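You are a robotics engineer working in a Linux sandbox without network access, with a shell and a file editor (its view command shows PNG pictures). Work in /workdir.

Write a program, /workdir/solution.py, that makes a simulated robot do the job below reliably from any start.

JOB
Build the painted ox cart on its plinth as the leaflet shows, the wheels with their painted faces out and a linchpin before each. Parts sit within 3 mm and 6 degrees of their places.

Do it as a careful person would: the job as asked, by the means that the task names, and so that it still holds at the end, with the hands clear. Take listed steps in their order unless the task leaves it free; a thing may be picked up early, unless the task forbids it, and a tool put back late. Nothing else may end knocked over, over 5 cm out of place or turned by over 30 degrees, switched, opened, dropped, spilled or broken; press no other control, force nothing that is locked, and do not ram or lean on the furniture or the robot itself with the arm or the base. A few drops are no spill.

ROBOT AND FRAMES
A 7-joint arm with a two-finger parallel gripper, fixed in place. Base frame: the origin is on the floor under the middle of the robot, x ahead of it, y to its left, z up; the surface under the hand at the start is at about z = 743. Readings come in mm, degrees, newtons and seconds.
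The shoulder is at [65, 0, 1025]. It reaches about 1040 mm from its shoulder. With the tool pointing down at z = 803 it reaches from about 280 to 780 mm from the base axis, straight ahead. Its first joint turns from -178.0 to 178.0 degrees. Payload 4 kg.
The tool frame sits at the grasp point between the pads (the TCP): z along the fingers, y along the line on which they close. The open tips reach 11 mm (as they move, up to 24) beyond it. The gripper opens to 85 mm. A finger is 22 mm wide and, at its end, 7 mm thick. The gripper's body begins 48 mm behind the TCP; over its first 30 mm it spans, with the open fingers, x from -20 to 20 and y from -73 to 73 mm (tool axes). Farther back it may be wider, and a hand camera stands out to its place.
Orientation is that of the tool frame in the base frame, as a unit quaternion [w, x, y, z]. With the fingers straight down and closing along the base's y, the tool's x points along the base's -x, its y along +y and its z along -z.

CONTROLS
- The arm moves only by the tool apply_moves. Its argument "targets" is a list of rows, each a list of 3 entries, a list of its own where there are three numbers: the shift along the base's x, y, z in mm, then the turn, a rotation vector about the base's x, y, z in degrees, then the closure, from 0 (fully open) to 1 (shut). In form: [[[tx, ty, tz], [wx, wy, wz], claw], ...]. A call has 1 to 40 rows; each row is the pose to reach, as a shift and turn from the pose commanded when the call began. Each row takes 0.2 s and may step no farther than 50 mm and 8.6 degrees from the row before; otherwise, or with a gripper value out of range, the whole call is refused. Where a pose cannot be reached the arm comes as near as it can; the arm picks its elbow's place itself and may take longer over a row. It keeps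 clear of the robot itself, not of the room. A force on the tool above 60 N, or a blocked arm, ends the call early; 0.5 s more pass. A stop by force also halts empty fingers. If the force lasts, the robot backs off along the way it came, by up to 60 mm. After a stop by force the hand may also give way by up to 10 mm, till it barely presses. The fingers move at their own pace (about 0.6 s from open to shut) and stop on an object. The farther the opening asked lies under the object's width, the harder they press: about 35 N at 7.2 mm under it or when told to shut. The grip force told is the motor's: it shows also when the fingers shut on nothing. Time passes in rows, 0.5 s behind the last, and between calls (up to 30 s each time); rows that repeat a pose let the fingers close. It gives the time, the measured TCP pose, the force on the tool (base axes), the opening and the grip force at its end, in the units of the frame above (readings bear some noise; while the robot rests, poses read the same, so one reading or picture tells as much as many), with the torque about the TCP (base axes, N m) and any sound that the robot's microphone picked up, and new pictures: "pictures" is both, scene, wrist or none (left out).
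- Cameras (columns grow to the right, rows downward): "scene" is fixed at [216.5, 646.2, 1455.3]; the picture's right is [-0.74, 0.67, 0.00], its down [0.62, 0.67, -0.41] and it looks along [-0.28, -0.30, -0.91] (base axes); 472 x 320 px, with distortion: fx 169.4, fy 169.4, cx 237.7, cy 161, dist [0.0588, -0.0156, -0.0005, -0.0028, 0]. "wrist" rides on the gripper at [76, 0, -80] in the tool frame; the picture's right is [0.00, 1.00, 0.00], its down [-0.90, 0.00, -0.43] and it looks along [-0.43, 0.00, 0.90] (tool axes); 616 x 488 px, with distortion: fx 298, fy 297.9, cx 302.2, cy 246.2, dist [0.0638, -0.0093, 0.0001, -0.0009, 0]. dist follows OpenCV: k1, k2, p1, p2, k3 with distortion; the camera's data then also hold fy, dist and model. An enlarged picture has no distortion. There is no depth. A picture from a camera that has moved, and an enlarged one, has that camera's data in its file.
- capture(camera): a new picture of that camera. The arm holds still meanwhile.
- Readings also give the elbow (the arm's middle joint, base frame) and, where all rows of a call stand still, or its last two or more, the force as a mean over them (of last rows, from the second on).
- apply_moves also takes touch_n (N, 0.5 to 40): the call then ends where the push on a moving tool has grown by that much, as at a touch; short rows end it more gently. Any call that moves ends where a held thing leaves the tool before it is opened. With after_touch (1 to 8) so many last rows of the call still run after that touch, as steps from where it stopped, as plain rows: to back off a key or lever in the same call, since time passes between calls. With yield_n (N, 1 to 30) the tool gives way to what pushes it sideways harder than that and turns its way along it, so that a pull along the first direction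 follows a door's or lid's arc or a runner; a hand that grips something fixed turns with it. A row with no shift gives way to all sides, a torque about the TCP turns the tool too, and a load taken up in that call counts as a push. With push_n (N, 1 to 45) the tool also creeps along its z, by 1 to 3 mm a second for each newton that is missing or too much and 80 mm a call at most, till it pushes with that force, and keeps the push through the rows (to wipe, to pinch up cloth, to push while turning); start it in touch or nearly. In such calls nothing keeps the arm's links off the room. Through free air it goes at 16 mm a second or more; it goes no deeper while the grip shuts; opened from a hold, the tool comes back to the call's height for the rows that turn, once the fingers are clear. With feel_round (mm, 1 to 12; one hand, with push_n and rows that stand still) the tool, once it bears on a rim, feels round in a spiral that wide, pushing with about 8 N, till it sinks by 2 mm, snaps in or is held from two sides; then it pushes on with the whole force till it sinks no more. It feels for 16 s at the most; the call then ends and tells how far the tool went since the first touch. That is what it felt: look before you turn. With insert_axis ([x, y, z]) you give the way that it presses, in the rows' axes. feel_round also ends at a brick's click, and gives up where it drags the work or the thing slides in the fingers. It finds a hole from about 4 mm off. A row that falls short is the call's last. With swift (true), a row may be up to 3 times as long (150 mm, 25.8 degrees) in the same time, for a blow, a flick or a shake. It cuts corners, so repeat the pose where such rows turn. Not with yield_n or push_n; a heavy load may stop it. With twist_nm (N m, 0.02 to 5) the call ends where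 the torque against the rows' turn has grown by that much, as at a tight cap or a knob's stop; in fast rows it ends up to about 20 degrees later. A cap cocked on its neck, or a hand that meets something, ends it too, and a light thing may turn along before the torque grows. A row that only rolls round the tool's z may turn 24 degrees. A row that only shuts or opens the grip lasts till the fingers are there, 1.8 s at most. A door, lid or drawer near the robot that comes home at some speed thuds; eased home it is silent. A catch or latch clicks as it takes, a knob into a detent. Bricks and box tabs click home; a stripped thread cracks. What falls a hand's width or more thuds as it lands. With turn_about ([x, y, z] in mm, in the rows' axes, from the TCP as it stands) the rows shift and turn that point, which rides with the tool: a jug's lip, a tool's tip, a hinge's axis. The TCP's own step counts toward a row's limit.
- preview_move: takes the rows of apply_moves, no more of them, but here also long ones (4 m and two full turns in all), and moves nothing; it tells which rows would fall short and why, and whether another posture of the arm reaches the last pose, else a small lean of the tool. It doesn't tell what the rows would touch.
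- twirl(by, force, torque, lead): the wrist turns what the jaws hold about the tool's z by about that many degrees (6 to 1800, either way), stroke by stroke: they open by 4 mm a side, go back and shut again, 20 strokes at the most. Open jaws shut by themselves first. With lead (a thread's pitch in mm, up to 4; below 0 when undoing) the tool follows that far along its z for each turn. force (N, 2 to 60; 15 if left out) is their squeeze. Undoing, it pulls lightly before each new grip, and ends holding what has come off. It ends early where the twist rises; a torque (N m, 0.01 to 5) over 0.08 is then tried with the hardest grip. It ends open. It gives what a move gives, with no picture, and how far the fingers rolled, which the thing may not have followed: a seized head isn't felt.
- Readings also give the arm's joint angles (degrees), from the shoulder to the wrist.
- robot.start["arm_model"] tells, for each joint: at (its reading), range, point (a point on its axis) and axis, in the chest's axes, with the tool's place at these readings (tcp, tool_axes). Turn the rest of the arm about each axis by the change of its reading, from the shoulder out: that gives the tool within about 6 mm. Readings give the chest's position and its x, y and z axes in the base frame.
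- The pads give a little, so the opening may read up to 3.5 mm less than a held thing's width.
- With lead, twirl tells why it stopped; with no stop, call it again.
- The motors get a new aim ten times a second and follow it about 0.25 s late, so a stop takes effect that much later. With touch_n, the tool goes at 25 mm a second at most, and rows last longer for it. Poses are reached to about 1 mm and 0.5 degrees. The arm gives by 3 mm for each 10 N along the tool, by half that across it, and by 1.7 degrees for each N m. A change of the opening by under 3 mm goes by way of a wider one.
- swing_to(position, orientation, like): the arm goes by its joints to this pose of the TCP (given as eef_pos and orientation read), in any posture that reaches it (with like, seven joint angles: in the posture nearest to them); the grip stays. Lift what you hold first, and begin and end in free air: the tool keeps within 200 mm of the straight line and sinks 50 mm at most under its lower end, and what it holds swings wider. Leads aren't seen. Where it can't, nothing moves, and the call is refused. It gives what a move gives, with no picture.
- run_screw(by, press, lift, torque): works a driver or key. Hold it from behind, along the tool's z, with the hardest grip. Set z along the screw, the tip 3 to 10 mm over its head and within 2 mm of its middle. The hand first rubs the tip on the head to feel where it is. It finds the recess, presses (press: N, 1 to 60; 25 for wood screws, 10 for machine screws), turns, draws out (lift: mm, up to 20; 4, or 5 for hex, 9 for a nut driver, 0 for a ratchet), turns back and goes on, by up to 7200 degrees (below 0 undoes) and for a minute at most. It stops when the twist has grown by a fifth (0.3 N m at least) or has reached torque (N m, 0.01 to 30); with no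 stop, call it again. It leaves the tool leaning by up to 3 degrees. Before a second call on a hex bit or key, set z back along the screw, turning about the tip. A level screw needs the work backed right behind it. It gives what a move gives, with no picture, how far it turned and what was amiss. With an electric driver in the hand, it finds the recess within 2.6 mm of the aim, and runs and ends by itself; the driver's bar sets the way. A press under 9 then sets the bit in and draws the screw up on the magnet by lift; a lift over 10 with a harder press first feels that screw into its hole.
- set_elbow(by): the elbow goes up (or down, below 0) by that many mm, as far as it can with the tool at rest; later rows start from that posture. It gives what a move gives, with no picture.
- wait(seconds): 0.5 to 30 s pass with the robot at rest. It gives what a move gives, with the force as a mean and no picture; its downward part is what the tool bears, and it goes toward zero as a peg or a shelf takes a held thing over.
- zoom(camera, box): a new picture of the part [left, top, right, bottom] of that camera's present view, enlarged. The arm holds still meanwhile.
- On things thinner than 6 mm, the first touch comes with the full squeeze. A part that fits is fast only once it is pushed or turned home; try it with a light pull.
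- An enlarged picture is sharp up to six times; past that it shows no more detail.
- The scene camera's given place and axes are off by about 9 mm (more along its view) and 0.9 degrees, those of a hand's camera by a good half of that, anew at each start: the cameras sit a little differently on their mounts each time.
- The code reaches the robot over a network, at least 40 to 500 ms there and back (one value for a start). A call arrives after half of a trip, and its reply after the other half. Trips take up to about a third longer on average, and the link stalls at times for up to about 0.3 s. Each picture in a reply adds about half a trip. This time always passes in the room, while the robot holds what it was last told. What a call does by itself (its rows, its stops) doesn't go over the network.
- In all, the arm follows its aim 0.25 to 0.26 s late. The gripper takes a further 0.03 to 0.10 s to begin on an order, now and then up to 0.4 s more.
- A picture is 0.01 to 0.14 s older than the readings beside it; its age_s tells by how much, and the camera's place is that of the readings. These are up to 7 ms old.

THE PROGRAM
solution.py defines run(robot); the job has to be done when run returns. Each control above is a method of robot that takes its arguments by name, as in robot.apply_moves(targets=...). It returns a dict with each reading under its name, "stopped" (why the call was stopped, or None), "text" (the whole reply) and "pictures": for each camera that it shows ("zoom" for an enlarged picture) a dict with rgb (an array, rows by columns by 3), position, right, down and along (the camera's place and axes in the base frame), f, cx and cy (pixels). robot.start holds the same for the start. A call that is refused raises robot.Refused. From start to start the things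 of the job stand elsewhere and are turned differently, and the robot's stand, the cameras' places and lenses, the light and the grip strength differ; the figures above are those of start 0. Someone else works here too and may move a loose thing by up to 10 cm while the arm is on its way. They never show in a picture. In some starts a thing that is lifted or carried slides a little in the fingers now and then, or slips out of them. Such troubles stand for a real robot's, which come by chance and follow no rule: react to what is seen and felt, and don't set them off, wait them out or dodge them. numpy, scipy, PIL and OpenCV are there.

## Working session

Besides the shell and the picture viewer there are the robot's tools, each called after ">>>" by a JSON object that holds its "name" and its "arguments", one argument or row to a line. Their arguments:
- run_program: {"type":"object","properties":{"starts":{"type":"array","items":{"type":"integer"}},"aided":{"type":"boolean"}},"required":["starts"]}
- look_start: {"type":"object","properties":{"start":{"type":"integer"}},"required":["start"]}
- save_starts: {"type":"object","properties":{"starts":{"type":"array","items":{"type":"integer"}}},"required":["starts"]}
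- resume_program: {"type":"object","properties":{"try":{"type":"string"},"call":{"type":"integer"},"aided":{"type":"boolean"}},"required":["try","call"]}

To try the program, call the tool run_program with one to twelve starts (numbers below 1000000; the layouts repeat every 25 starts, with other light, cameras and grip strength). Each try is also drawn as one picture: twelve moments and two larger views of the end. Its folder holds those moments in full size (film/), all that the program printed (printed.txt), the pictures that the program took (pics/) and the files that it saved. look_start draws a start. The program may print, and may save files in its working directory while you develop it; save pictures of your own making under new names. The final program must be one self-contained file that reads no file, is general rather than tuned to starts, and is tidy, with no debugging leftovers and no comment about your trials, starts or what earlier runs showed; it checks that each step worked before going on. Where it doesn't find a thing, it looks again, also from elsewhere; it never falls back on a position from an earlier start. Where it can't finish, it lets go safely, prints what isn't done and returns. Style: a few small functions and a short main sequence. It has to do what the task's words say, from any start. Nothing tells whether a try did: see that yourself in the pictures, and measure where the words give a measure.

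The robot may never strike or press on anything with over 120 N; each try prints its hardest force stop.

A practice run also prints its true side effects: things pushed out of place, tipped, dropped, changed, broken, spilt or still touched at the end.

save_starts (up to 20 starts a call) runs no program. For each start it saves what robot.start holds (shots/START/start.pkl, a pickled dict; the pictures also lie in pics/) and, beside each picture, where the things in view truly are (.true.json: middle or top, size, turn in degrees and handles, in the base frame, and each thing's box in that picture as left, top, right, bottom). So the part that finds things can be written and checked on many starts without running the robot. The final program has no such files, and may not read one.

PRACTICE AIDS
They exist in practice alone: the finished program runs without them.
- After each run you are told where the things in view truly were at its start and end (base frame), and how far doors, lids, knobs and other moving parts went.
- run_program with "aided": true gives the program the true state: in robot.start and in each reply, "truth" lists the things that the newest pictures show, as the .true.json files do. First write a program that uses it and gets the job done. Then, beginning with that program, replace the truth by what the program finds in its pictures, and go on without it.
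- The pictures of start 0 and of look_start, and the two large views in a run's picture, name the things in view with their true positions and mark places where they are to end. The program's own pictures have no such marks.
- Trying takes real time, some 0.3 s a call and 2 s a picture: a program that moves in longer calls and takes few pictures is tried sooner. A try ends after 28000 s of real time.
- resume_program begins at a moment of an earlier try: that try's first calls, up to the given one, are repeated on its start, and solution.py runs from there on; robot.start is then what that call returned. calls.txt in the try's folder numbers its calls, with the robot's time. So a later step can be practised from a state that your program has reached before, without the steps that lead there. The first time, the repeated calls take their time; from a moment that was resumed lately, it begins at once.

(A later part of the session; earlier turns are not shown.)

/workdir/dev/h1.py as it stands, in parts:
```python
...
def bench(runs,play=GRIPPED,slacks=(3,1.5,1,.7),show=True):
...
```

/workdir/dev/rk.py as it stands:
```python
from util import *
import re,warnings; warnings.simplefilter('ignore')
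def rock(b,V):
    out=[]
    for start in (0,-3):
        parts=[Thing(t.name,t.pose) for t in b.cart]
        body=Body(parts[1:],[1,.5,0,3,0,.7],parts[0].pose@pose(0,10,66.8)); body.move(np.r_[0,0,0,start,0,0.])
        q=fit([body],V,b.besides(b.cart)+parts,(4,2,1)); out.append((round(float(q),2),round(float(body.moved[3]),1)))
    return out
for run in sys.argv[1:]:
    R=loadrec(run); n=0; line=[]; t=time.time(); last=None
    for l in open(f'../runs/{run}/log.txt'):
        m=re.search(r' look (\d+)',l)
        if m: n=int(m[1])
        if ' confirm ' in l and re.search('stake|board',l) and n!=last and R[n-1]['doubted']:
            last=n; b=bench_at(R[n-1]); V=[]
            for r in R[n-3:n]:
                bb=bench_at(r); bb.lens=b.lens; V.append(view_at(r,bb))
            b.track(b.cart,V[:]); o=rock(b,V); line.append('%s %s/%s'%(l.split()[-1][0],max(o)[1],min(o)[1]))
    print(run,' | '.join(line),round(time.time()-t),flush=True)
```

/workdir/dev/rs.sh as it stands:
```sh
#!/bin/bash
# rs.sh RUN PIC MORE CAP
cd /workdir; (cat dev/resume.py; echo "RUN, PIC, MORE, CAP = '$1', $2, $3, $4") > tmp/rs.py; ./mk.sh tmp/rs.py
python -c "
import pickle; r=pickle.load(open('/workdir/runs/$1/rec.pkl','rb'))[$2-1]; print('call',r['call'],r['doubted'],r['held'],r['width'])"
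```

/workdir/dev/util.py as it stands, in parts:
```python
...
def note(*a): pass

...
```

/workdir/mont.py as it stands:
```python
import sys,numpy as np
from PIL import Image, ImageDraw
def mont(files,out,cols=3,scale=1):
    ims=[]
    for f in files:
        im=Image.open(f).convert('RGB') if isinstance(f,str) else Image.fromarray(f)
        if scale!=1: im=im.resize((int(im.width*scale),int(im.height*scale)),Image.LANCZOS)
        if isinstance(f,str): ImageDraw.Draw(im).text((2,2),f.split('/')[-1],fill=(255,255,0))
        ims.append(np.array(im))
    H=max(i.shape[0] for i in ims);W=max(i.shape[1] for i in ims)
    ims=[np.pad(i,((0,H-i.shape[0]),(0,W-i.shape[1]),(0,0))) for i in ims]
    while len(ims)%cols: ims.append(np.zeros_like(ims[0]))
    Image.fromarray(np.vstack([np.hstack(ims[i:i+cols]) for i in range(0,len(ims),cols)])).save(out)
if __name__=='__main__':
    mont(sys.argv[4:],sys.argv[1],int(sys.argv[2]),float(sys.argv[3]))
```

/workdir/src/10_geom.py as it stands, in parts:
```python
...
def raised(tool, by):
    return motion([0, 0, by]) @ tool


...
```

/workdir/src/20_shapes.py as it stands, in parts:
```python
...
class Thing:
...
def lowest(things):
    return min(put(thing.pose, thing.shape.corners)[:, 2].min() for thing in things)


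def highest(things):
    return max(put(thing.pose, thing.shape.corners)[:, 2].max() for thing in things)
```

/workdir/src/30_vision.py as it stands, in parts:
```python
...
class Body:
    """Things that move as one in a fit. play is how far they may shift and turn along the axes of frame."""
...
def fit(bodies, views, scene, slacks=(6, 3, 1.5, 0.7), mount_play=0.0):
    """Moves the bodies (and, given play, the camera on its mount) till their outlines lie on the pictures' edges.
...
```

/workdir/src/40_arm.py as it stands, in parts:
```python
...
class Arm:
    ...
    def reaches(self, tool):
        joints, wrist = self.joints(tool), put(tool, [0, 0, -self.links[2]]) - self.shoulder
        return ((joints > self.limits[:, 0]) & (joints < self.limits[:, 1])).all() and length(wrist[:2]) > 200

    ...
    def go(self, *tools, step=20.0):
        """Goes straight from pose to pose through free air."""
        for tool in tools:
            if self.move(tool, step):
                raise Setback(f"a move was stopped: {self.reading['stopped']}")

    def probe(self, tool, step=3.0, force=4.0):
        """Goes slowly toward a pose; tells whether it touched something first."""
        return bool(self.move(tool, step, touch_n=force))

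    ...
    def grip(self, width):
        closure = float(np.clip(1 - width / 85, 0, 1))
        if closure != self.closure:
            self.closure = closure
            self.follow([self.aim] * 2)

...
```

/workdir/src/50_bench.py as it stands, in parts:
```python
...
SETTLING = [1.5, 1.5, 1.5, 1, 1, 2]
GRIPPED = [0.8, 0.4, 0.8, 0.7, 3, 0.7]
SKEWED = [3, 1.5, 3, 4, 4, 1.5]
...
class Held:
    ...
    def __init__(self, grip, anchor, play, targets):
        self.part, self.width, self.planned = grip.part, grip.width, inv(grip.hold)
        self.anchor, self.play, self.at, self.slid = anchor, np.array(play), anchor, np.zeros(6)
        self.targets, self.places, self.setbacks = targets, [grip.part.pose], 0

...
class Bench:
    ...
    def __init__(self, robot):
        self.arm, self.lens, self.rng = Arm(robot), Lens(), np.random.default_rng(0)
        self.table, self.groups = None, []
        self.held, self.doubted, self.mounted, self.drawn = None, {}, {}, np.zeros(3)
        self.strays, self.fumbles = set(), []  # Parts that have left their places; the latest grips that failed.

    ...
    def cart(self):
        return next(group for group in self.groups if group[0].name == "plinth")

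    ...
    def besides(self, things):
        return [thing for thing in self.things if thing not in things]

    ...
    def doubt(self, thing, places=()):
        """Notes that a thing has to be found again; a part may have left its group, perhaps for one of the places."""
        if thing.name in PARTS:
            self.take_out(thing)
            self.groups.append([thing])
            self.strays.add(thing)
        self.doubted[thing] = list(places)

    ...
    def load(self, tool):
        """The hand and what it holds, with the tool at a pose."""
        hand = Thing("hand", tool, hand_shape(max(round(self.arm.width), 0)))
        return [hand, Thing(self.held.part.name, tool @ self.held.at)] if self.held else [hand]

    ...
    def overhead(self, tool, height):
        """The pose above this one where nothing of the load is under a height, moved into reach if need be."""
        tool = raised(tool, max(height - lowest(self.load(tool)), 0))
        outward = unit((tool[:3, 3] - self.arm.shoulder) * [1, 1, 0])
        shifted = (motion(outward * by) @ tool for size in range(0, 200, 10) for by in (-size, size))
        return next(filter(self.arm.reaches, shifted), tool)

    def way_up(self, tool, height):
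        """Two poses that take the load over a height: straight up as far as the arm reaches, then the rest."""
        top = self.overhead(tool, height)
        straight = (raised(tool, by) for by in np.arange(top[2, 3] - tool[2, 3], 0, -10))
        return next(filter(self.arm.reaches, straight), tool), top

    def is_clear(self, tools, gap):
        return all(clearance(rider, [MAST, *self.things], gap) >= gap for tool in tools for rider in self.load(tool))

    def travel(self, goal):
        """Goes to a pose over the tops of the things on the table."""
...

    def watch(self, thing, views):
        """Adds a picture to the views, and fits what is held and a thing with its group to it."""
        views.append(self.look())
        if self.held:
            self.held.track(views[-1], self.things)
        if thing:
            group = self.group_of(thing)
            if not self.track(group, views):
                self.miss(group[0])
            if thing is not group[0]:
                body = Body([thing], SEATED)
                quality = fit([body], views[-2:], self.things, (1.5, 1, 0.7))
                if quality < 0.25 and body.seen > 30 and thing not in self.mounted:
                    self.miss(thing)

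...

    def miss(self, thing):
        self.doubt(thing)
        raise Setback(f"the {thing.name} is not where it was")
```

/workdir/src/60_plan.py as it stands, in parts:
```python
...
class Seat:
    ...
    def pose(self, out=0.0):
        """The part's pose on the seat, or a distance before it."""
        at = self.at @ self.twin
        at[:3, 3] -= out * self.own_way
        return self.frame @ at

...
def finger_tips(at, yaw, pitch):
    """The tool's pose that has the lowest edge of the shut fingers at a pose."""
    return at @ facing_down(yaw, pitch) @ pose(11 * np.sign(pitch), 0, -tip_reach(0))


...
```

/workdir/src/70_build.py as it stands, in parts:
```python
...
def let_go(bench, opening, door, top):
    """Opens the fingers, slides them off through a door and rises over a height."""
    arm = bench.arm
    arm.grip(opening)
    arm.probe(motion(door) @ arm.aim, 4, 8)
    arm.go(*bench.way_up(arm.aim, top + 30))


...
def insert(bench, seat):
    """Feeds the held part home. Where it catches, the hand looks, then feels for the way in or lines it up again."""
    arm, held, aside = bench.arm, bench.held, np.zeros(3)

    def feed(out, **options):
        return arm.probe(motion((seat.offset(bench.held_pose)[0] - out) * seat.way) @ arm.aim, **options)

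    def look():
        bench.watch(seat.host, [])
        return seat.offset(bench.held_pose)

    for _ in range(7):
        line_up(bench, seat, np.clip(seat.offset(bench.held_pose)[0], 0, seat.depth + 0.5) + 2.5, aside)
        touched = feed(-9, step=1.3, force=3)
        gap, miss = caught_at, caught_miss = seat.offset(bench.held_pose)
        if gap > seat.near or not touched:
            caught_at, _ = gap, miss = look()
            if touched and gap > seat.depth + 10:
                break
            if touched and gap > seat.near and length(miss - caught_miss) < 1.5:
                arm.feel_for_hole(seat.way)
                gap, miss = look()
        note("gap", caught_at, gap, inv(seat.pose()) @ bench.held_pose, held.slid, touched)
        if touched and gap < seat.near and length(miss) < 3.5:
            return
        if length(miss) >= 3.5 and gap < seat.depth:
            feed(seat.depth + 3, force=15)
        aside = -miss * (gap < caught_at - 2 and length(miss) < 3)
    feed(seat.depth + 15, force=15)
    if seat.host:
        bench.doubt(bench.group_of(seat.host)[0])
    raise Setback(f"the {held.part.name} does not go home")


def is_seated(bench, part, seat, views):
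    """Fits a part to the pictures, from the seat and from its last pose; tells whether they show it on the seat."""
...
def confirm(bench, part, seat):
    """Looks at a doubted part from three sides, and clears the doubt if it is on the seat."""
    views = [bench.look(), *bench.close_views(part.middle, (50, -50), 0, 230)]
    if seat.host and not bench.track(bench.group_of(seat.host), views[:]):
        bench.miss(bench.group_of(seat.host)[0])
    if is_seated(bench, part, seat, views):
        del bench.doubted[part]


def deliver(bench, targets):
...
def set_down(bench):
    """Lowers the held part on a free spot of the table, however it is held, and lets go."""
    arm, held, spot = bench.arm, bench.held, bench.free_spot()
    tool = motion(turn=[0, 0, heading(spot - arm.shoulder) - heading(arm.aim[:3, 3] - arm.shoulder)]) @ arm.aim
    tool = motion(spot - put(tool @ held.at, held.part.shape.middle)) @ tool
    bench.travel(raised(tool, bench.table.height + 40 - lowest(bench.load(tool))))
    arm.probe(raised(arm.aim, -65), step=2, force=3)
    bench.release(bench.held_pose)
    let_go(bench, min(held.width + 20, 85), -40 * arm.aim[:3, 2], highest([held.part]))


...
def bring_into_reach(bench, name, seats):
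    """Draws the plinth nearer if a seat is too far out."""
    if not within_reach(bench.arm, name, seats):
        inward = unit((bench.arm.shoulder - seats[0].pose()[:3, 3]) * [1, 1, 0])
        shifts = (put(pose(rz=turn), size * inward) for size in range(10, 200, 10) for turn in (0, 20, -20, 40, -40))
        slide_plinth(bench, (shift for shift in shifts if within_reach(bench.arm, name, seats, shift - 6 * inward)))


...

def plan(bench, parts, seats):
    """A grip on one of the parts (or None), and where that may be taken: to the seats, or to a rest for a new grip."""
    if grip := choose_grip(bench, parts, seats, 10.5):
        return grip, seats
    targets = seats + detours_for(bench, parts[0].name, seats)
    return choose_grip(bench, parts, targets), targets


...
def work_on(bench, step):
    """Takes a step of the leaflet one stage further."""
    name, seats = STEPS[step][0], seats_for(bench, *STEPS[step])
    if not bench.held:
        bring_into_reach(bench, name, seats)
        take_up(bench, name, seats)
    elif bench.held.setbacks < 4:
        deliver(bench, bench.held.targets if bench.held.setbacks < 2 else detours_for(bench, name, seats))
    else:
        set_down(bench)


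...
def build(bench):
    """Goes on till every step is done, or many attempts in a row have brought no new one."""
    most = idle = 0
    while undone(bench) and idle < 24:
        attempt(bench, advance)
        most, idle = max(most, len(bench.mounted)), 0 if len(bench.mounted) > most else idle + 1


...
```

```bash
cd /workdir; cat runs/030_start223/printed.txt; ls runs/030_start223; sed -n '590,720p' runs/030_start223/calls.txt | cut -c1-170; cat dev/caps.py
```

```text
Setback: a part slipped out of the fingers.
Looking for the bed.
Setback: a part slipped out of the fingers.
Looking for the bed.
Setback: a part slipped out of the fingers.
Looking for the bed.
Setback: a part slipped out of the fingers.
Looking for the long board.
Setback: the long board does not go home.
Looking for the plinth.
Setback: the long board does not go home.
Looking for the plinth.
Setback: the board rack is not where it was.
Looking for the board rack.
Setback: the board rack is not where it was.
Looking for the board rack.
Looking for the long board.
Setback: the yoke is not where it was.
Looking for the yoke.
Setback: the board rack is not where it was.
Looking for the board rack.
Setback: the plinth is not where it was.
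Looking for the plinth.
Setback: the plinth is not where it was.
Looking for the plinth.
Setback: the board rack is not where it was.
Looking for the board rack.
Setback: the board rack is not where it was.
Looking for the board rack.
Not done: long board, long board, short board, short board, yoke.
calls.txt
film
film.png
pics
printed.txt
solution.py
590 1272.0 s apply_moves
591 1272.1 s capture
592 1274.7 s apply_moves
593 1275.7 s apply_moves
594 1276.9 s apply_moves
595 1282.4 s swing_to
596 1287.9 s swing_to
597 1289.3 s apply_moves
598 1290.7 s apply_moves
599 1290.8 s capture
600 1292.2 s apply_moves
601 1293.6 s apply_moves
602 1299.3 s swing_to
603 1300.7 s apply_moves
604 1302.0 s apply_moves
605 1302.1 s capture
606 1307.2 s apply_moves
607 1308.6 s apply_moves
608 1310.2 s apply_moves
609 1312.5 s swing_to
610 1314.8 s swing_to
611 1316.0 s apply_moves
612 1316.0 s capture
613 1318.5 s apply_moves
614 1318.6 s capture
615 1319.5 s apply_moves
616 1321.9 s apply_moves
617 1324.2 s apply_moves
618 1325.0 s apply_moves
619 1326.3 s apply_moves
620 1328.3 s apply_moves
621 1331.5 s apply_moves
622 1335.0 s swing_to
623 1338.3 s swing_to
624 1340.5 s apply_moves
625 1340.6 s capture
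626 1342.6 s apply_moves
627 1346.9 s apply_moves
628 1347.0 s capture
629 1349.1 s apply_moves
630 1349.2 s capture
631 1351.1 s apply_moves
632 1353.4 s apply_moves
633 1353.5 s capture
634 1358.4 s apply_moves
635 1358.5 s capture
636 1360.5 s apply_moves
637 1362.5 s apply_moves
638 1364.1 s apply_moves
639 1364.1 s capture
640 1365.8 s apply_moves
641 1367.0 s apply_moves
642 1367.8 s apply_moves
643 1370.3 s swing_to
644 1372.8 s swing_to
645 1374.4 s apply_moves
646 1374.4 s capture
647 1375.9 s apply_moves
648 1381.5 s swing_to
649 1382.8 s apply_moves
650 1382.9 s capture
651 1385.5 s apply_moves
652 1386.9 s apply_moves
653 1392.8 s swing_to
654 1394.0 s apply_moves
655 1394.1 s capture
656 1396.0 s apply_moves
657 1396.0 s capture
658 1397.1 s apply_moves
659 1401.7 s apply_moves
660 1404.1 s apply_moves
661 1405.3 s apply_moves
662 1407.3 s apply_moves
663 1410.1 s apply_moves
664 1412.7 s apply_moves
665 1416.0 s swing_to
666 1418.8 s swing_to
667 1420.8 s apply_moves
668 1420.8 s capture
669 1423.0 s apply_moves
670 1424.8 s apply_moves
671 1424.9 s capture
672 1427.4 s apply_moves
673 1427.4 s capture
674 1430.0 s apply_moves
675 1434.4 s apply_moves
676 1434.5 s capture
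677 1443.2 s apply_moves
678 1443.3 s capture
679 1449.0 s apply_moves
680 1450.2 s apply_moves
681 1452.0 s apply_moves
682 1452.1 s capture
683 1466.2 s apply_moves
684 1466.3 s capture
685 1471.4 s apply_moves
686 1472.4 s apply_moves
687 1474.7 s apply_moves
688 1474.8 s capture
689 1494.5 s apply_moves
690 1494.6 s capture
691 1497.3 s apply_moves
692 1498.6 s apply_moves
693 1498.7 s capture
694 1517.7 s apply_moves
695 1517.8 s capture
696 1521.2 s apply_moves
697 1522.8 s apply_moves
698 1522.8 s capture
699 1542.0 s apply_moves
700 1542.0 s capture
701 1544.8 s apply_moves
702 1548.0 s apply_moves
703 1548.1 s capture
704 1551.3 s apply_moves
705 1552.7 s apply_moves
706 1552.8 s capture
707 1571.7 s apply_moves
708 1571.7 s capture
709 1576.2 s apply_moves
710 1577.8 s apply_moves
711 1579.4 s apply_moves
712 1583.6 s swing_to
713 1584.8 s apply_moves
714 1584.8 s capture
715 1586.1 s apply_moves
716 1590.5 s swing_to
717 1591.7 s apply_moves
718 1591.8 s capture
719 1600.0 s apply_moves
720 1603.2 s swing_to
import sys,glob,os
sys.path.insert(0,'/workdir')
def caps(run):
    d=f'/workdir/runs/{run}'
    calls=[l.split() for l in open(d+'/calls.txt')]; cs=[(int(c[0]),float(c[1])) for c in calls if c[3]=='capture']
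    ps=sorted(glob.glob(d+'/pics/*_wrist.png'),key=lambda f:int(os.path.basename(f).split('_')[0]))[1:]
    assert len(cs)==len(ps),(len(cs),len(ps))
    return {c:p for (c,t),p in zip(cs,ps)}
if __name__=='__main__':
    from mont import mont
    import numpy as np
    from PIL import Image,ImageDraw
    C=caps(sys.argv[1]); ims=[]
    for c in sys.argv[2:]:
        im=Image.open(C[int(c)]).convert('RGB'); ImageDraw.Draw(im).text((2,2),c,fill=(255,255,0)); ims.append(np.array(im))
    mont(ims,'/workdir/tmp/a.png',3 if len(ims)>4 else 2,1)
```

```bash
cd /workdir/dev; export OMP_NUM_THREADS=1; cat util.py | head -60; timeout 400 python rk.py 027_start200 027_start201 027_start202 027_start203 027_start204 027_start205 027_start206 027_start207 027_start208 027_start209 027_start210 027_start211
```

```text
import glob,json,sys,pickle,time,os
import numpy as np
from PIL import Image
np.set_printoptions(suppress=True,precision=2,linewidth=160)
for _f in sorted(glob.glob('/workdir/src/*.py')): exec(compile(open(_f).read(),_f,'exec'))
sys.path.insert(0,'/workdir')
from mont import mont
def loadpic(f):
    d=json.load(open(f[:-3]+'json')); d={k:(np.array(v) if isinstance(v,list) else v) for k,v in d.items()}; d['rgb']=np.array(Image.open(f).convert('RGB')); return d
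CAM0=pose_of([77,0,-82],np.c_[[0,1,0],[-.9023,0,-.431],[-.431,0,.9023]])
def loadview(f,lens,w=85):
    v=View(loadpic(f),lens); v.name=f; v.riders=[Thing('hand',v.reported@inv(CAM0),hand_shape(w))]; return v
def draw(v,things,scene,S=1,crop=None):
    im=cv2.resize(np.clip(v.rgb,0,255).astype(np.uint8),None,fx=S,fy=S,interpolation=cv2.INTER_CUBIC)
    for t in things:
        P,N,a,b=outline(t,v,scene)
        if not len(P): continue
        uv=v.project(put(t.pose,P)); off,w=match_edges(v,uv,N,a,b,3)
        for p,o,ww in zip(uv,off,w):
            c=(0,255,0) if ww>0 and abs(o)<1.2 else (255,255,0) if ww>0 else (255,0,255)
            x,y=((p+.5)*S-.5).round().astype(int); im[y:y+1+(S>1),x:x+1+(S>1)]=c
    return im
def desc(M):
    return '%7.1f %7.1f %6.1f | %6.1f %6.1f %6.1f'%(*M[:3,3],*Rotation.from_matrix(M[:3,:3]).as_euler('xyz',degrees=True))
def loadrec(run):
    d=sorted(glob.glob(f'/workdir/runs/{run}*'),key=len)[0]
    return pickle.load(open(d+'/rec.pkl','rb'))
class FakeRobot: start=pickle.load(open('/workdir/shots/0/start.pkl','rb'))
def bench_at(r):
    b=Bench(FakeRobot); b.groups=[[Thing(*t) for t in g] for g in r['groups']]; b.lens.mount=r['mount']; b.lens.gains=r['gains']
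    b.arm.reading=dict(b.arm.reading); b.arm.reading.update(eef_pos=r['tool'][:3,3],orientation=np.roll(Rotation.from_matrix(r['tool'][:3,:3]).as_quat(),1),gripper_width=r['width'])
    if r['held']: b.held=Held(Grip(Thing(r['held'],r['tool']@r['in_hand']),inv(r['anchor']),np.eye(4),0,round(r['width']),5,0),r['anchor'],GRIPPED,[]); b.held.at=r['in_hand']
    return b
def view_at(r,b=None):
    b=b or bench_at(r); p=dict(r['pic']); p['rgb']=cv2.imdecode(p['rgb'],1); return View(p,b.lens,b.load(r['tool']))
def note(*a): pass

def table_of(R,b):
    fv=[]
    for r in R[:9]:
        bb=bench_at(r); bb.lens=b.lens; fv.append(view_at(r,bb))
    r=next(x for x in R if len(x['groups'])>8 and x['n']>10)
    return Table(fv,[Thing(*g[0]) for g in r['groups'] if g[0][0] not in ('tin','leaflet')])
027_start200 s -0.1/-0.1 | s 0.0/0.0 | s -0.1/-0.1 | s 0.0/0.0 | b -0.1/-0.1 | b -0.0/-0.0 | b 0.0/0.0 | b 0.0/0.0 | b 0.0/0.0 27
027_start201 s 0.2/0.2 | s 0.1/0.1 | s 0.1/0.1 | s -0.0/-0.0 | b 0.0/0.0 | b -0.0/-0.0 | b -0.8/-0.8 | b 0.0/0.0 | b 0.0/0.0 31
027_start202 s 0.1/0.1 | s 0.1/0.1 | s -0.1/-0.1 | s -0.0/-0.0 | b 0.1/0.1 | b -0.1/-0.2 | b -1.0/-1.0 | b 0.0/0.0 24
027_start203 s -0.0/-0.0 | s -1.4/-1.4 | s -0.1/-0.1 | s 0.1/0.1 | b 0.0/-0.0 | b -0.1/-0.1 | b 0.1/0.1 | b 0.1/0.1 | b 0.1/0.1 38
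027_start204 s 0.2/0.2 | s -0.0/-0.0 | s -0.0/-0.0 | s 0.0/0.0 | b 0.1/0.1 | b 0.0/0.0 | b 0.1/0.1 | b -0.0/-0.0 | b -0.1/-0.1 31
027_start205 s -0.2/-0.2 | s -0.2/-0.2 | s -0.4/-0.4 | s -0.0/-0.0 | b -0.1/-0.1 | b 0.0/0.0 | b -0.2/-0.2 | b -0.3/-0.3 | b -0.1/-0.1 33
027_start206 s 0.1/0.1 | s 0.1/0.1 | s 0.1/0.1 | s 0.0/0.0 | b -0.0/-0.0 | b -0.1/-0.1 | b 0.0/0.0 | b -0.1/-0.0 | b 0.1/0.1 | b 0.1/0.1 38
027_start207 s -0.1/-0.1 | s 0.1/0.1 | s -0.0/-0.0 | s -0.1/-0.1 | b -0.0/-0.0 | b -0.0/-0.0 | b 0.1/0.1 | b -0.0/-0.0 | b 0.1/0.1 41
027_start208 s 0.1/0.1 | s 0.0/0.0 | s 0.0/0.0 | s 0.0/0.0 | b -0.2/-0.2 | b -0.0/-0.0 | b 0.2/0.2 | b 0.1/0.1 31
027_start209 s 0.2/0.2 | s -0.4/-0.4 | s -2.2/-2.0 | s -2.5/-2.5 | s -1.6/-1.2 | s -1.6/-1.8 | s 0.4/0.4 | s -0.1/-0.1 | s -0.1/-0.1 | b 0.3/0.3 | b 0.1/0.1 | b 0.2/0.2 | b -0.0/-0.0 40
027_start210 s 0.1/0.1 | s 0.1/0.1 | s 0.1/0.1 | s 0.2/0.2 | b 0.1/0.1 | b 0.0/0.0 | b 0.1/0.1 | b 0.1/0.1 30
027_start211 s -0.0/-0.0 | s -0.2/-0.2 | s 0.0/0.0 | s -0.4/-0.4 | b -0.1/-0.1 | b -0.1/-0.1 | b -0.2/-0.2 | b -0.2/-0.2 | b -0.0/-0.0 32
```

```bash
cd /workdir; cp -r src old/src_030; python - <<'E'
def sub(f,a,b):
    s=open(f).read(); assert s.count(a)==1,(f,a,s.count(a)); open(f,'w').write(s.replace(a,b))
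B='src/50_bench.py'; U='src/70_build.py'
sub(B,"self.targets, self.places, self.setbacks = targets, [grip.part.pose], 0",
      "self.targets, self.places, self.setbacks, self.missed = targets, [grip.part.pose], 0, set()")
sub(B,"        self.table, self.groups = None, []\n","        self.table, self.groups, self.rocked = None, [], False\n")
sub(B,'''        """The pose above this one where nothing of the load is under a height, moved into reach if need be."""
''','''        """The pose above this one where nothing of the load is under a height, moved into reach if need be.

        A part that would not go home may hang lower than it seems to.
        """
        height += 30 if self.held and self.held.setbacks > 1 else 0
''')
sub(B,'''    def miss(self, thing):
        self.doubt(thing)
''','''    def miss(self, thing):
        """Breaks off to look for a thing; while a part is held, which may hide it, only once."""
        if self.held:
            if thing in self.held.missed:
                return
            self.held.missed.add(thing)
        self.doubt(thing)
''')
sub(B,'''    def watch(self, thing, views):
''','''    def shows_rocked(self, views):
        """Tells whether the pictures show the cart rocked backward on its plinth."""
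        plinth, *parts = (Thing(thing.name, thing.pose) for thing in self.cart)
        body = Body(parts, ROCKING, plinth.pose @ pose(0, 10, 66.8))
        fit([body], views, [plinth, *parts, *self.besides(self.cart)], (4, 2, 1))
        return body.moved[3] < -1.2

    def watch(self, thing, views):
''')
sub(B,"GRIPPED = [","ROCKING = [1, 0.5, 0, 3, 0, 0.7]\nGRIPPED = [")
sub(U,'''    """Feeds the held part home. Where it catches, the hand looks, then feels for the way in or lines it up again."""
    arm, held, aside = bench.arm, bench.held, np.zeros(3)
''','''    """Feeds the held part home. Where it catches, the hand looks, then feels for the way in or lines it up again.

    A board that catches on the cart turns between the pads, which does not show from its edge: it gets few tries.
    """
    arm, held, aside = bench.arm, bench.held, np.zeros(3)
    few_tries = isinstance(seat, BedSeat) and "board" in held.part.name
''')
sub(U,"    for _ in range(7):\n        line_up","    for _ in range(2 if few_tries else 7):\n        line_up")
sub(U,'''    feed(seat.depth + 15, force=15)
    if seat.host:
''','''    feed(seat.depth + 15, force=15)
    held.setbacks += few_tries
    bench.rocked |= isinstance(seat, BedSeat)
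    if seat.host:
''')
sub(U,'''    if is_seated(bench, part, seat, views):
        del bench.doubted[part]
''','''    if is_seated(bench, part, seat, views):
        del bench.doubted[part]
    bench.rocked |= isinstance(seat, BedSeat) and bench.shows_rocked(views)
''')
sub(U,'''def plan(bench, parts, seats):
''','''def level_cart(bench):
    """Brings a cart that may be rocked backward down again, with the shut fingers on its pole."""
    arm, plinth, bench.rocked = bench.arm, bench.cart[0], False
    presses = (finger_tips(pose(0, y, 100.8), yaw, 0) for y in (-160, -125) for yaw in (90, 270, 0, 180))
    press = next((at for at in presses if all(arm.reaches(raised(plinth.pose @ at, by)) for by in (-5, 90))), None)
    if press is not None:
        note("level", plinth.pose @ press)
        arm.grip(0)
        bench.travel(bench.overhead(plinth.pose @ press, bench.ceiling))
        bench.watch(plinth, [])
        arm.go(*bench.way_up(plinth.pose @ press, highest(bench.cart) + 10)[::-1])
        arm.probe(raised(plinth.pose @ press, -5), step=3, force=6)
        let_go(bench, 0, [0, 0, 5], highest(bench.cart))


def plan(bench, parts, seats):
''')
sub(U,'''    if not bench.held:
        bring_into_reach(bench, name, seats)
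''','''    if not bench.held:
        if bench.rocked:
            level_cart(bench)
        bring_into_reach(bench, name, seats)
''')
sub(U,"idle < 24","idle < 36")
sub(U,"bench.table.height + 40 - lowest(bench.load(tool))))\n    arm.probe(raised(arm.aim, -65)","bench.table.height + 60 - lowest(bench.load(tool))))\n    arm.probe(raised(arm.aim, -85)")
E
grep -n "def tip_reach" -A6 src/*.py; grep -n "def hand_shape" -A22 src/*.py; grep -n '"plinth"\|"pole"\|"axle"' src/20_shapes.py; grep -n "confirm\|look \|plan \|PRINT\|gap" runs/027_start209/log.txt | sed -n '/plan stake/,/plan long board/p' | cut -c1-150
```

```text
src/20_shapes.py:168:def tip_reach(width):
src/20_shapes.py-169-    """How far the finger tips reach beyond the TCP at this opening."""
src/20_shapes.py-170-    return np.sqrt(57 ** 2 - (width / 2 - 5.5) ** 2) - 32.7
src/20_shapes.py-171-
src/20_shapes.py-172-
src/20_shapes.py-173-@lru_cache(None)
src/20_shapes.py-174-def hand_shape(width):
src/20_shapes.py:174:def hand_shape(width):
src/20_shapes.py-175-    """The gripper, and with some margin its camera and the wrist, in the tool's frame."""
src/20_shapes.py-176-    y, tip = width / 2, tip_reach(width)
src/20_shapes.py-177-    finger = [box((-11, 11), (y, y + 7.5), (tip - 38, tip)), box((-10, 10), (y + 7, y + 13), (tip - 44, tip - 6)),
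src/20_shapes.py-178-              np.vstack([box((-19, 19), (y, y + 12), (tip - 43,)), box((-19, 19), (6, 22), (-82,))]),
src/20_shapes.py-179-              np.vstack([box((-14, 14), (y + 3, y + 14), (tip - 38,)), box((-14, 14), (y + 28,), (tip - 48,)),
src/20_shapes.py-180-                         box((-14, 14), (20, 61 + width / 7), (-64 - width / 5, -75 - width / 5))])]
src/20_shapes.py-181-    body = [bar(20, 20, (-105, -48)), bar(20, 43, (-105, -66)), rod([(-240, 43), (-98, 43)], sides=10),
src/20_shapes.py-182-            rod([(-360, 60), (-250, 60), (-230, 43)], sides=10), box((-60, -30), (-26, 26), (-126, -79)),
src/20_shapes.py-183-            box((30, 81), (-52, 52), (-168, -133)), box((30, 70), (-12, 12), (-130, -100)),
src/20_shapes.py-184-            plate([(56, -91), (87, -76), (103, -107), (71, -122)], 19)]
src/20_shapes.py-185-    return Shape(*[("hand", c * [1, side, 1]) for c in finger for side in (1, -1)], *[("hand", c) for c in body])
src/20_shapes.py-186-
src/20_shapes.py-187-
src/20_shapes.py-188-class Thing:
src/20_shapes.py-189-    def __init__(self, name, at, shape=None):
src/20_shapes.py-190-        self.name, self.pose, self.shape = name, at, shape or SHAPES[name]
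src/20_shapes.py-191-
src/20_shapes.py-192-    @property
src/20_shapes.py-193-    def middle(self):
src/20_shapes.py-194-        return put(self.pose, self.shape.middle)
src/20_shapes.py-195-
src/20_shapes.py-196-
117:    "plinth": Shape(("brown", box((-87.2, 87.2), (-234.2, 79.2), (4, 18))), ("brown", bar(40, 10, (0, 67))),
120:    "axle": Shape(("green", bar(58, 10, (0, 20))),
124:    "pole": Shape(("red", bar(8, 147.5, (0, 14))), hole(3.5, 0, -127.5, 14), hole(3.5, 0, -127.5, 0)),
162:KITS = [[("plinth", pose())], [("axle", pose())], [("pole", pose())], [("bed", pose())], [("yoke", pose())],
526: 658.5 c306 plan stake 0.01 [175.6 408.5 828.0 | 180.0 0.0 -37.2] lean 0.00 18 34 [0.0 -0.0 0.0 | 0.0 0.0 -0.0] 0
529: 665.3 c309   look 82 
535: 667.1 c311   look 83 
547: 685.0 c320   look 84 
554: 689.9 c324   look 85 
560: 692.8 c326   look 86 
567: 700.0 c328 gap -3.93 -3.93 [0.1 0.3 -3.9 | 0.1 0.1 -0.0] [ 0.19 -0.64 -0.26  0.35  1.87 -0.18] True
572: 705.0 c333   look 87 
576: 710.7 c337   look 88 
578: 717.3 c339   look 89 
583: 717.3 c339 confirm 0.89 [-0.0 -0.2 0.9 | -0.0 -0.3 0.1] stake
584: 717.3 c339 plan stake 0.00 [146.2 370.3 828.0 | 180.0 0.0 -37.2] lean 0.00 18 34 [-0.0 0.0 0.0 | 0.0 0.0 -0.0] 0
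587: 723.8 c342   look 90 
593: 725.9 c344   look 91 
603: 739.1 c351 PRINT Setback: a part slipped out of the fingers.
605: 739.1 c351 PRINT Looking for the stake.
610: 752.5 c356   look 92 
614: 758.2 c360   look 93 
618: 764.0 c364   look 94 
622: 769.7 c368   look 95 
627: 783.8 c372   look 96 
631: 789.9 c376   look 97 
635: 799.6 c380   look 98 
639: 804.8 c384   look 99 
641: 804.8 c384 plan stake 8.61 [153.6 344.3 798.2 | 180.0 20.0 -130.2] lean 20.00 18 34 [0.0 0.0 -0.0 | 0.0 0.0 -0.0] 0
645: 820.7 c388   look 100 
651: 825.2 c390   look 101 
662: 849.0 c398   look 102 
668: 857.5 c401   look 103 
674: 860.0 c403   look 104 
681: 864.9 c406   look 105 
685: 864.9 c406 PRINT Setback: the plinth is not where it was.
686: 864.9 c406 PRINT Looking for the plinth.
692: 878.8 c412   look 106 
696: 884.6 c416   look 107 
702: 900.9 c421   look 108 
708: 909.3 c424   look 109 
714: 912.2 c426   look 110 
721: 917.2 c429   look 111 
725: 917.2 c429 PRINT Setback: the plinth is not where it was.
726: 917.2 c429 PRINT Looking for the plinth.
732: 931.2 c435   look 112 
736: 937.0 c439   look 113 
741: 954.0 c443   look 114 
745: 958.9 c446   look 115 
748: 960.4 c448   look 116 
752: 963.1 c450 gap 1.61 1.61 [-0.5 -1.6 0.2 | -0.0 -0.1 0.0] [-0.11  0.51  2.14 -0.26  5.65  0.39] True
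756: 967.1 c454   look 117 
764: 983.8 c462   look 118 
770: 995.0 c468   look 119 
773: 995.0 c468 confirm 0.79 [-0.2 -0.5 -2.3 | -0.4 -0.5 0.2] stake
774: 995.0 c468 plan stake 6.61 [730.6 119.2 771.2 | -179.7 40.4 -89.3] lean 40.41 18 34 [-0.0 0.0 0.0 | 0.0 0.0 0.0] 0
780:1003.2 c474   look 120 
786:1006.1 c476   look 121 
789:1006.1 c476 PRINT Setback: the stake is not where it was.
790:1006.1 c476 PRINT Looking for the stake.
799:1025.0 c485   look 122 
805:1032.5 c491   look 123 
809:1038.8 c495   look 124 
815:1046.3 c501   look 125 
821:1061.5 c506   look 126 
826:1073.8 c511   look 127 
830:1079.3 c515   look 128 
835:1091.6 c520   look 129 
837:1091.6 c520 plan stake 6.78 [758.4 57.2 771.2 | 180.0 -40.0 89.7] lean 40.00 18 34 [0.0 0.0 0.0 | 0.0 0.0 -0.0] 0
843:1107.3 c526   look 130 
848:1110.2 c528   look 131 
860:1129.5 c538   look 132 
866:1137.6 c541   look 133 
872:1140.7 c543   look 134 
880:1146.1 c546   look 135 
887:1154.0 c548   look 136 
892:1154.0 c548 gap 11.32 3.01 [-2.7 -0.3 3.0 | -0.5 0.7 0.3] [-0.04 -0.06 -0.93  0.11 -0.63 -0.02] True
896:1160.2 c552   look 137 
902:1168.8 c558   look 138 
904:1175.5 c560   look 139 
910:1175.5 c560 confirm 0.68 [-0.6 -1.2 -2.1 | 3.4 0.1 0.6] stake
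911:1175.5 c560 PRINT Looking for the stake.
914:1186.8 c563   look 140 
918:1192.2 c567   look 141 
922:1198.4 c571   look 142 
926:1203.8 c575   look 143 
930:1213.2 c578   look 144 
934:1219.2 c582   look 145 
939:1231.8 c587   look 146 
943:1237.7 c591   look 147 
945:1237.7 c591 plan stake 45.21 [571.5 420.8 916.6 | -179.8 -5.4 43.8] lean 5.45 18 34 [0.0 0.0 0.0 | -0.0 0.0 -0.0] 48
948:1275.5 c594   look 148 
955:1277.6 c596   look 149 
965:1292.8 c604   look 150 
973:1301.0 c608   look 151 
980:1304.3 c610   look 152 
988:1309.5 c613   look 153 
995:1316.3 c615   look 154 
1000:1316.3 c615 gap 10.17 1.86 [1.0 1.1 1.9 | -0.3 -1.1 -0.6] [ 0.91 -0.04  0.56 -0.19  0.99 -0.01] True
1004:1322.7 c619   look 155 
1009:1328.5 c624   look 156 
1011:1335.3 c626   look 157 
1017:1335.3 c626 confirm 0.54 [1.6 2.9 0.2 | -2.4 -0.9 0.2] stake
1018:1335.3 c626 PRINT Looking for the stake.
1021:1346.8 c629   look 158 
1025:1352.2 c633   look 159 
1029:1358.2 c637   look 160 
1033:1363.6 c641   look 161 
1037:1376.6 c644   look 162 
1041:1382.5 c648   look 163 
1046:1394.7 c653   look 164 
1050:1400.6 c657   look 165 
1052:1400.6 c657 plan stake 45.22 [571.2 420.8 916.6 | -179.8 -6.2 43.6] lean 6.19 18 34 [0.0 -0.0 0.0 | -0.0 0.0 -0.0] 48
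1055:1439.6 c660   look 166 
1062:1441.7 c662   look 167 
1072:1456.8 c670   look 168 
1080:1464.9 c674   look 169 
1087:1468.1 c676   look 170 
1095:1473.8 c679   look 171 
1102:1481.3 c681   look 172 
1107:1481.3 c681 gap 10.16 1.95 [1.3 1.8 2.0 | -0.2 -0.1 -0.3] [ 0.29  0.05  2.23 -0.15  0.76  0.06] True
1111:1487.2 c685   look 173 
1116:1493.2 c690   look 174 
1118:1499.9 c692   look 175 
1124:1499.9 c692 confirm 0.63 [1.7 3.5 -1.4 | -2.5 -0.3 -0.7] stake
1125:1499.9 c692 PRINT Looking for the stake.
1128:1510.8 c695   look 176 
1132:1516.2 c699   look 177 
1136:1522.2 c703   look 178 
1140:1527.6 c707   look 179 
1144:1540.7 c710   look 180 
1148:1546.6 c714   look 181 
1153:1558.8 c719   look 182 
1157:1564.7 c723   look 183 
1159:1564.7 c723 plan stake 45.22 [571.1 420.9 916.6 | -179.8 -6.2 43.9] lean 6.24 18 34 [0.0 -0.0 0.0 | 0.0 0.0 0.0] 48
1162:1603.6 c726   look 184 
1169:1605.6 c728   look 185 
1179:1620.8 c736   look 186 
1187:1628.3 c740   look 187 
1194:1631.4 c742   look 188 
1202:1636.5 c745   look 189 
1209:1644.5 c747   look 190 
1214:1644.5 c747 gap 11.83 2.14 [1.1 1.8 2.1 | 0.8 -0.6 -1.2] [ 0.21  0.09  1.81 -0.24  0.74  0.06] True
1218:1650.2 c751   look 191 
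1223:1656.4 c756   look 192 
1225:1663.1 c758   look 193 
1231:1663.1 c758 confirm 0.63 [1.8 3.7 -0.6 | -1.8 -0.3 -0.6] stake
1232:1663.1 c758 PRINT Looking for the stake.
1235:1674.1 c761   look 194 
1239:1679.5 c765   look 195 
1243:1685.8 c769   look 196 
1247:1691.2 c773   look 197 
1251:1703.4 c776   look 198 
1255:1709.6 c780   look 199 
1260:1722.6 c785   look 200 
1264:1728.5 c789   look 201 
1266:1728.5 c789 plan stake 45.22 [571.3 420.9 916.6 | -179.9 -6.3 43.8] lean 6.26 18 34 [-0.0 -0.0 0.0 | 0.0 0.0 0.0] 48
1269:1767.5 c792   look 202 
1276:1769.5 c794   look 203 
1286:1784.7 c802   look 204 
1293:1791.4 c806   look 205 
1299:1793.8 c808   look 206 
1306:1800.4 c810 gap -2.27 -2.27 [-0.4 0.3 -2.3 | -0.3 -0.5 0.1] [ 0.7   0.14  0.33 -0.54  0.77  0.16] True
1310:1804.5 c814   look 207 
1315:1810.4 c819   look 208 
1319:1818.5 c823   look 209 
1324:1818.5 c823 confirm 0.80 [0.3 0.4 0.3 | -0.1 0.1 0.1] stake
1325:1818.5 c823 plan stake 0.00 [137.4 438.0 828.0 | 180.0 0.0 -37.4] lean 0.00 18 34 [0.0 0.0 0.0 | 0.0 0.0 0.0] 0
1328:1824.8 c826   look 210 
1335:1826.9 c828   look 211 
1346:1840.7 c836   look 212 
1352:1848.8 c839   look 213 
1359:1852.1 c841   look 214 
1367:1859.2 c843 gap 0.18 0.18 [0.3 0.2 0.2 | -0.0 0.0 0.0] [-0.01  0.27 -0.87 -0.1   1.02  0.08] True
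1371:1863.3 c847   look 215 
1375:1872.8 c851   look 216 
1377:1878.5 c853   look 217 
1382:1878.5 c853 confirm 0.79 [0.5 -0.0 0.7 | 0.1 -0.6 -0.2] stake
1383:1878.5 c853 plan stake 0.00 [108.5 399.7 828.0 | 180.0 0.0 -37.4] lean 0.00 18 34 [0.0 0.0 0.0 | 0.0 0.0 0.0] 0
1386:1885.5 c856   look 218 
1393:1887.5 c858   look 219 
1404:1901.0 c866   look 220 
1410:1909.0 c869   look 221 
1416:1911.6 c871   look 222 
1423:1917.8 c873 gap 0.08 0.08 [0.2 0.4 0.1 | 0.1 -0.2 -0.1] [-0.7   0.18 -0.68 -0.11  1.12  0.04] True
1427:1921.9 c877   look 223 
1431:1931.9 c881   look 224 
1433:1937.6 c883   look 225 
1438:1937.6 c883 confirm 0.86 [0.3 0.4 0.9 | 0.1 -0.0 -0.2] stake
1439:1937.6 c883 plan long board 0.00 [312.2 597.2 810.1 | 180.0 0.0 -71.6] lean 0.00 5 21 [0.0 0.0 0.0 | 0.0 0.0 -0.0] 0
```

```bash
cd /workdir; python - <<'E'
def sub(f,a,b):
    s=open(f).read(); assert s.count(a)==1,(f,a,s.count(a)); open(f,'w').write(s.replace(a,b))
U='src/70_build.py'
sub(U,'''    presses = (finger_tips(pose(0, y, 100.8), yaw, 0) for y in (-160, -125) for yaw in (90, 270, 0, 180))
    press = next((at for at in presses if all(arm.reaches(raised(plinth.pose @ at, by)) for by in (-5, 90))), None)
    if press is not None:
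        note("level", plinth.pose @ press)
        arm.grip(0)
        bench.travel(bench.overhead(plinth.pose @ press, bench.ceiling))
        bench.watch(plinth, [])
        arm.go(*bench.way_up(plinth.pose @ press, highest(bench.cart) + 10)[::-1])
        arm.probe(raised(plinth.pose @ press, -5), step=3, force=6)
        let_go(bench, 0, [0, 0, 5], highest(bench.cart))
''','''    arm.grip(0)
    for y, yaw in itertools.product((-160, -125), (90, 270, 0, 180)):
        press = finger_tips(pose(0, y, 100.8), yaw, 0)
        tools = [raised(plinth.pose @ press, by) for by in (8, 40, 90)]
        if all(map(arm.reaches, tools)) and bench.is_clear(tools, 5):
            note("level", plinth.pose @ press)
            bench.travel(bench.overhead(plinth.pose @ press, bench.ceiling))
            bench.watch(plinth, [])
            arm.go(*bench.way_up(plinth.pose @ press, highest(bench.cart) + 10)[::-1])
            arm.probe(raised(plinth.pose @ press, -5), force=6)
            return let_go(bench, 0, [0, 0, 5], highest(bench.cart))
''')
sub('src/50_bench.py','''        return body.moved[3] < -1.2''','''        note("rock", body.moved[3], body.quality)
        return body.moved[3] < -1.2''')
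E
export OMP_NUM_THREADS=1; grep -n capture runs/030_start223/calls.txt | awk '$1+0>520 && $1+0<680{printf "%s ", $1}'; echo; python dev/caps.py 030_start223 $(grep capture runs/030_start223/calls.txt | awk '$1>=560 && $1<=672{printf "%s\n", $1}' | awk 'NR%2==1' | head -12); dev/rs.sh 027_start209 122 3 330
```

```text
521:521 534:534 538:538 542:542 546:546 550:550 554:554 558:558 562:562 567:567 569:569 580:580 583:583 585:585 591:591 599:599 605:605 612:612 614:614 625:625 628:628 630:630 633:633 635:635 639:639 646:646 650:650 655:655 657:657 668:668 671:671 673:673 676:676 678:678 
2190 solution.py
call 485 ['stake'] None 85.3
```

View /workdir/tmp/a.png

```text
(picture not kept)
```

>>> {"name": "resume_program", "arguments": {
  "try": "027_start209",
  "call": 485
}}

```text
start 209: the program ran to its end; ended at 1320 s after 151 calls; force stops 0; side effects: none; picture: runs/031_start209/film.png
truly, at the start (base frame, mm): cart plinth middle [496.0, 285.0, 805.0], turned -46.0 degrees; cart axle middle [716.0, 197.0, 760.0], turned 55.0 degrees; cart pole middle [641.0, 196.0, 750.0], turned -44.0 degrees; cart bed middle [691.0, -35.0, 768.0], turned -53.0 degrees; cart wheel middle [286.0, 313.0, 804.0], turned 123.0 degrees; cart wheel middle [558.0, -5.0, 804.0], turned 135.0 degrees; linchpin middle [240.0, 201.0, 749.0], turned -179.0 degrees; linchpin middle [223.0, 451.0, 749.0], turned -147.0 degrees; grooved stake middle [109.0, 399.0, 796.0], turned -37.0 degrees; grooved stake middle [138.0, 437.0, 796.0], turned -37.0 degrees; grooved stake middle [147.0, 370.0, 796.0], turned -37.0 degrees; grooved stake middle [176.0, 408.0, 796.0], turned -37.0 degrees; long cart board middle [313.0, 596.0, 778.0], turned -72.0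 degrees; short cart board middle [230.0, 568.0, 778.0], turned -72.0 degrees; long cart board middle [355.0, 610.0, 778.0], turned -72.0 degrees; short cart board middle [271.0, 582.0, 778.0], turned -72.0 degrees
truly, at the end (base frame, mm): cart plinth middle [496.0, 285.0, 805.0], turned -46.0 degrees; cart axle middle [553.0, 339.0, 827.0], turned 134.0 degrees; cart pole middle [492.0, 281.0, 837.0], turned -46.0 degrees; cart bed middle [552.0, 338.0, 869.0], turned -46.0 degrees; cart wheel middle [506.0, 387.0, 819.0], turned 43.0 degrees; cart wheel middle [599.0, 290.0, 819.0], turned -135.0 degrees; linchpin middle [611.0, 279.0, 827.0], turned -152.0 degrees; linchpin middle [494.0, 399.0, 827.0], turned 42.0 degrees; grooved stake middle [471.0, 323.0, 887.0], turned -46.0 degrees; grooved stake middle [534.0, 258.0, 887.0], turned -46.0 degrees; grooved stake middle [570.0, 419.0, 887.0], turned 44.0 degrees; grooved stake middle [633.0, 354.0, 887.0], turned 44.0 degrees; long cart board middle [313.0, 596.0, 778.0], turned -72.0 degrees; short cart board middle [230.0, 568.0, 778.0], turned -72.0 degrees; long cart board middle [355.0, 610.0, 778.0], turned -72.0 degrees; short cart board middle [271.0, 582.0, 778.0], turned -72.0 degrees
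mounted 3 calls 151
```

```bash
cd /workdir; ls runs | tail -3; grep -n "confirm\|plan \|PRINT\|gap\|rock\|level" runs/031_start209/log.txt | cut -c1-170; grep -n -A14 " level" runs/031_start209/log.txt | cut -c1-220
```

```text
030_start222
030_start223
031_start209
1:1025.0 c485 PRINT Looking for the stake.
45:1094.4 c526 plan stake 6.76 [758.4 57.4 771.2 | -180.0 -40.0 89.5] lean 40.00 18 34 [0.0 0.0 -0.0 | -0.0 0.0 0.0] 0
100:1155.2 c554 gap 11.57 1.19 [-2.8 -0.2 1.2 | -0.1 0.7 -0.5] [-0.26 -0.13 -0.19  0.15 -0.54 -0.03] True
119:1177.7 c567 confirm 0.62 [-0.7 -1.6 -1.1 | 3.0 -0.0 -0.2] stake
121:1177.7 c567 rock -1.83 0.54
123:1182.2 c568 level [436.6 228.8 868.7 | 180.0 0.0 43.9]
132:1198.4 c574 plan stake 0.00 [137.4 438.0 828.0 | 180.0 0.0 -37.4] lean 0.00 18 34 [0.0 0.0 0.0 | 0.0 0.0 0.0] 0
175:1242.1 c595 gap 0.56 0.56 [0.2 0.2 0.6 | 0.2 -0.0 -0.1] [-0.09  0.27 -1.25 -0.13  0.76  0.09] True
190:1261.4 c605 confirm 0.85 [0.2 0.3 0.7 | 0.2 -0.5 0.3] stake
192:1261.4 c605 rock 0.06 0.81
193:1261.4 c605 plan stake 0.00 [108.3 399.3 828.0 | 180.0 0.0 -37.3] lean 0.00 18 34 [-0.0 0.0 0.0 | 0.0 0.0 -0.0] 0
234:1300.5 c626 gap -0.58 -0.58 [-0.0 0.3 -0.6 | -0.3 -0.1 -0.1] [-0.63 -0.02 -0.52  0.06  0.81  0.02] True
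249:1320.2 c636 confirm 0.84 [0.1 0.2 1.2 | 0.1 -0.0 0.4] stake
251:1320.2 c636 rock -0.10 0.74
123:1182.2 c568 level [436.6 228.8 868.7 | 180.0 0.0 43.9]
124-1186.5 c569    . swing   [437.1 228.6 973.5 | 180.0 -0.1 43.7] e [ 0.5 -0.2 -0.2] w0.3 F [-0.5, -0.2, 0.0] 
125-1186.5 c570   look 19 
126-1186.5 c570      fit [19] plinth 10 q 0.61 n 451 [ 0.56 -0.54  0.    0.    0.   -0.54]
127-1186.5 c570      fit [19] plinth 10 q 0.61 n 453 [ 0.58 -0.55  0.    0.    0.   -0.56]
128-1188.1 c571    . apply (1, [0.0, 0.0, -10.0], 1.0)  [436.4 229.6 963.9 | 180.0 -0.1 43.4] e [-0.2  0.8  0.2] w0.3 F [-0.3, 0.7, -0.2] 
129-1195.7 c572    . apply (34, [0.0, 0.0, -100.0], 1.0) {'touch_n': 6} [436.0 228.3 867.8 | 180.0 0.0 43.2] e [-0.6 -0.5  4.1] w0.3 F [-0.3, 0.4, 0.3] stopped in row 34: the force on the tool changed by as much as was a
130-1196.7 c573    . apply (2, [0.0, 0.0, 5.0], 1.0) {'touch_n': 8} [436.7 229.0 873.0 | 180.0 -0.1 43.2] e [0.1 0.2 0.2] w0.3 F [-0.3, 0.3, -0.1] 
131-1198.4 c574    . apply (6, [0.0, 0.0, 110.9], 1.0)  [436.6 227.9 983.3 | 180.0 -0.1 43.2] e [-0.  -0.9 -0.4] w0.3 F [0.3, 0.5, -0.3] 
132-1198.4 c574 plan stake 0.00 [137.4 438.0 828.0 | 180.0 0.0 -37.4] lean 0.00 18 34 [0.0 0.0 0.0 | 0.0 0.0 0.0] 0
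133-1200.0 c575    . apply (2, [0.0, 0.0, 0.0], 0.6)  [435.7 228.1 983.4 | 180.0 -0.1 43.2] e [-0.9 -0.7 -0.3] w34.1 F [-0.7, 0.0, 0.8] 
134-1204.1 c576    . swing   [310.6 365.2 977.8 | 180.0 -0.1 3.0] e [0.5 0.3 0. ] w34.1 F [0.5, -0.6, -0.4] 
135-1208.1 c577    . swing   [137.2 437.8 972.8 | 180.0 -0.3 -37.2] e [-0.2 -0.2  0. ] w34.1 F [0.1, 0.4, -0.1] 
136-1208.1 c578   look 20 
137-1208.1 c578      fit [20] stake rack 3 q 0.89 n 278 [ 0.07 -0.48  0.    0.    0.    0.03]
```

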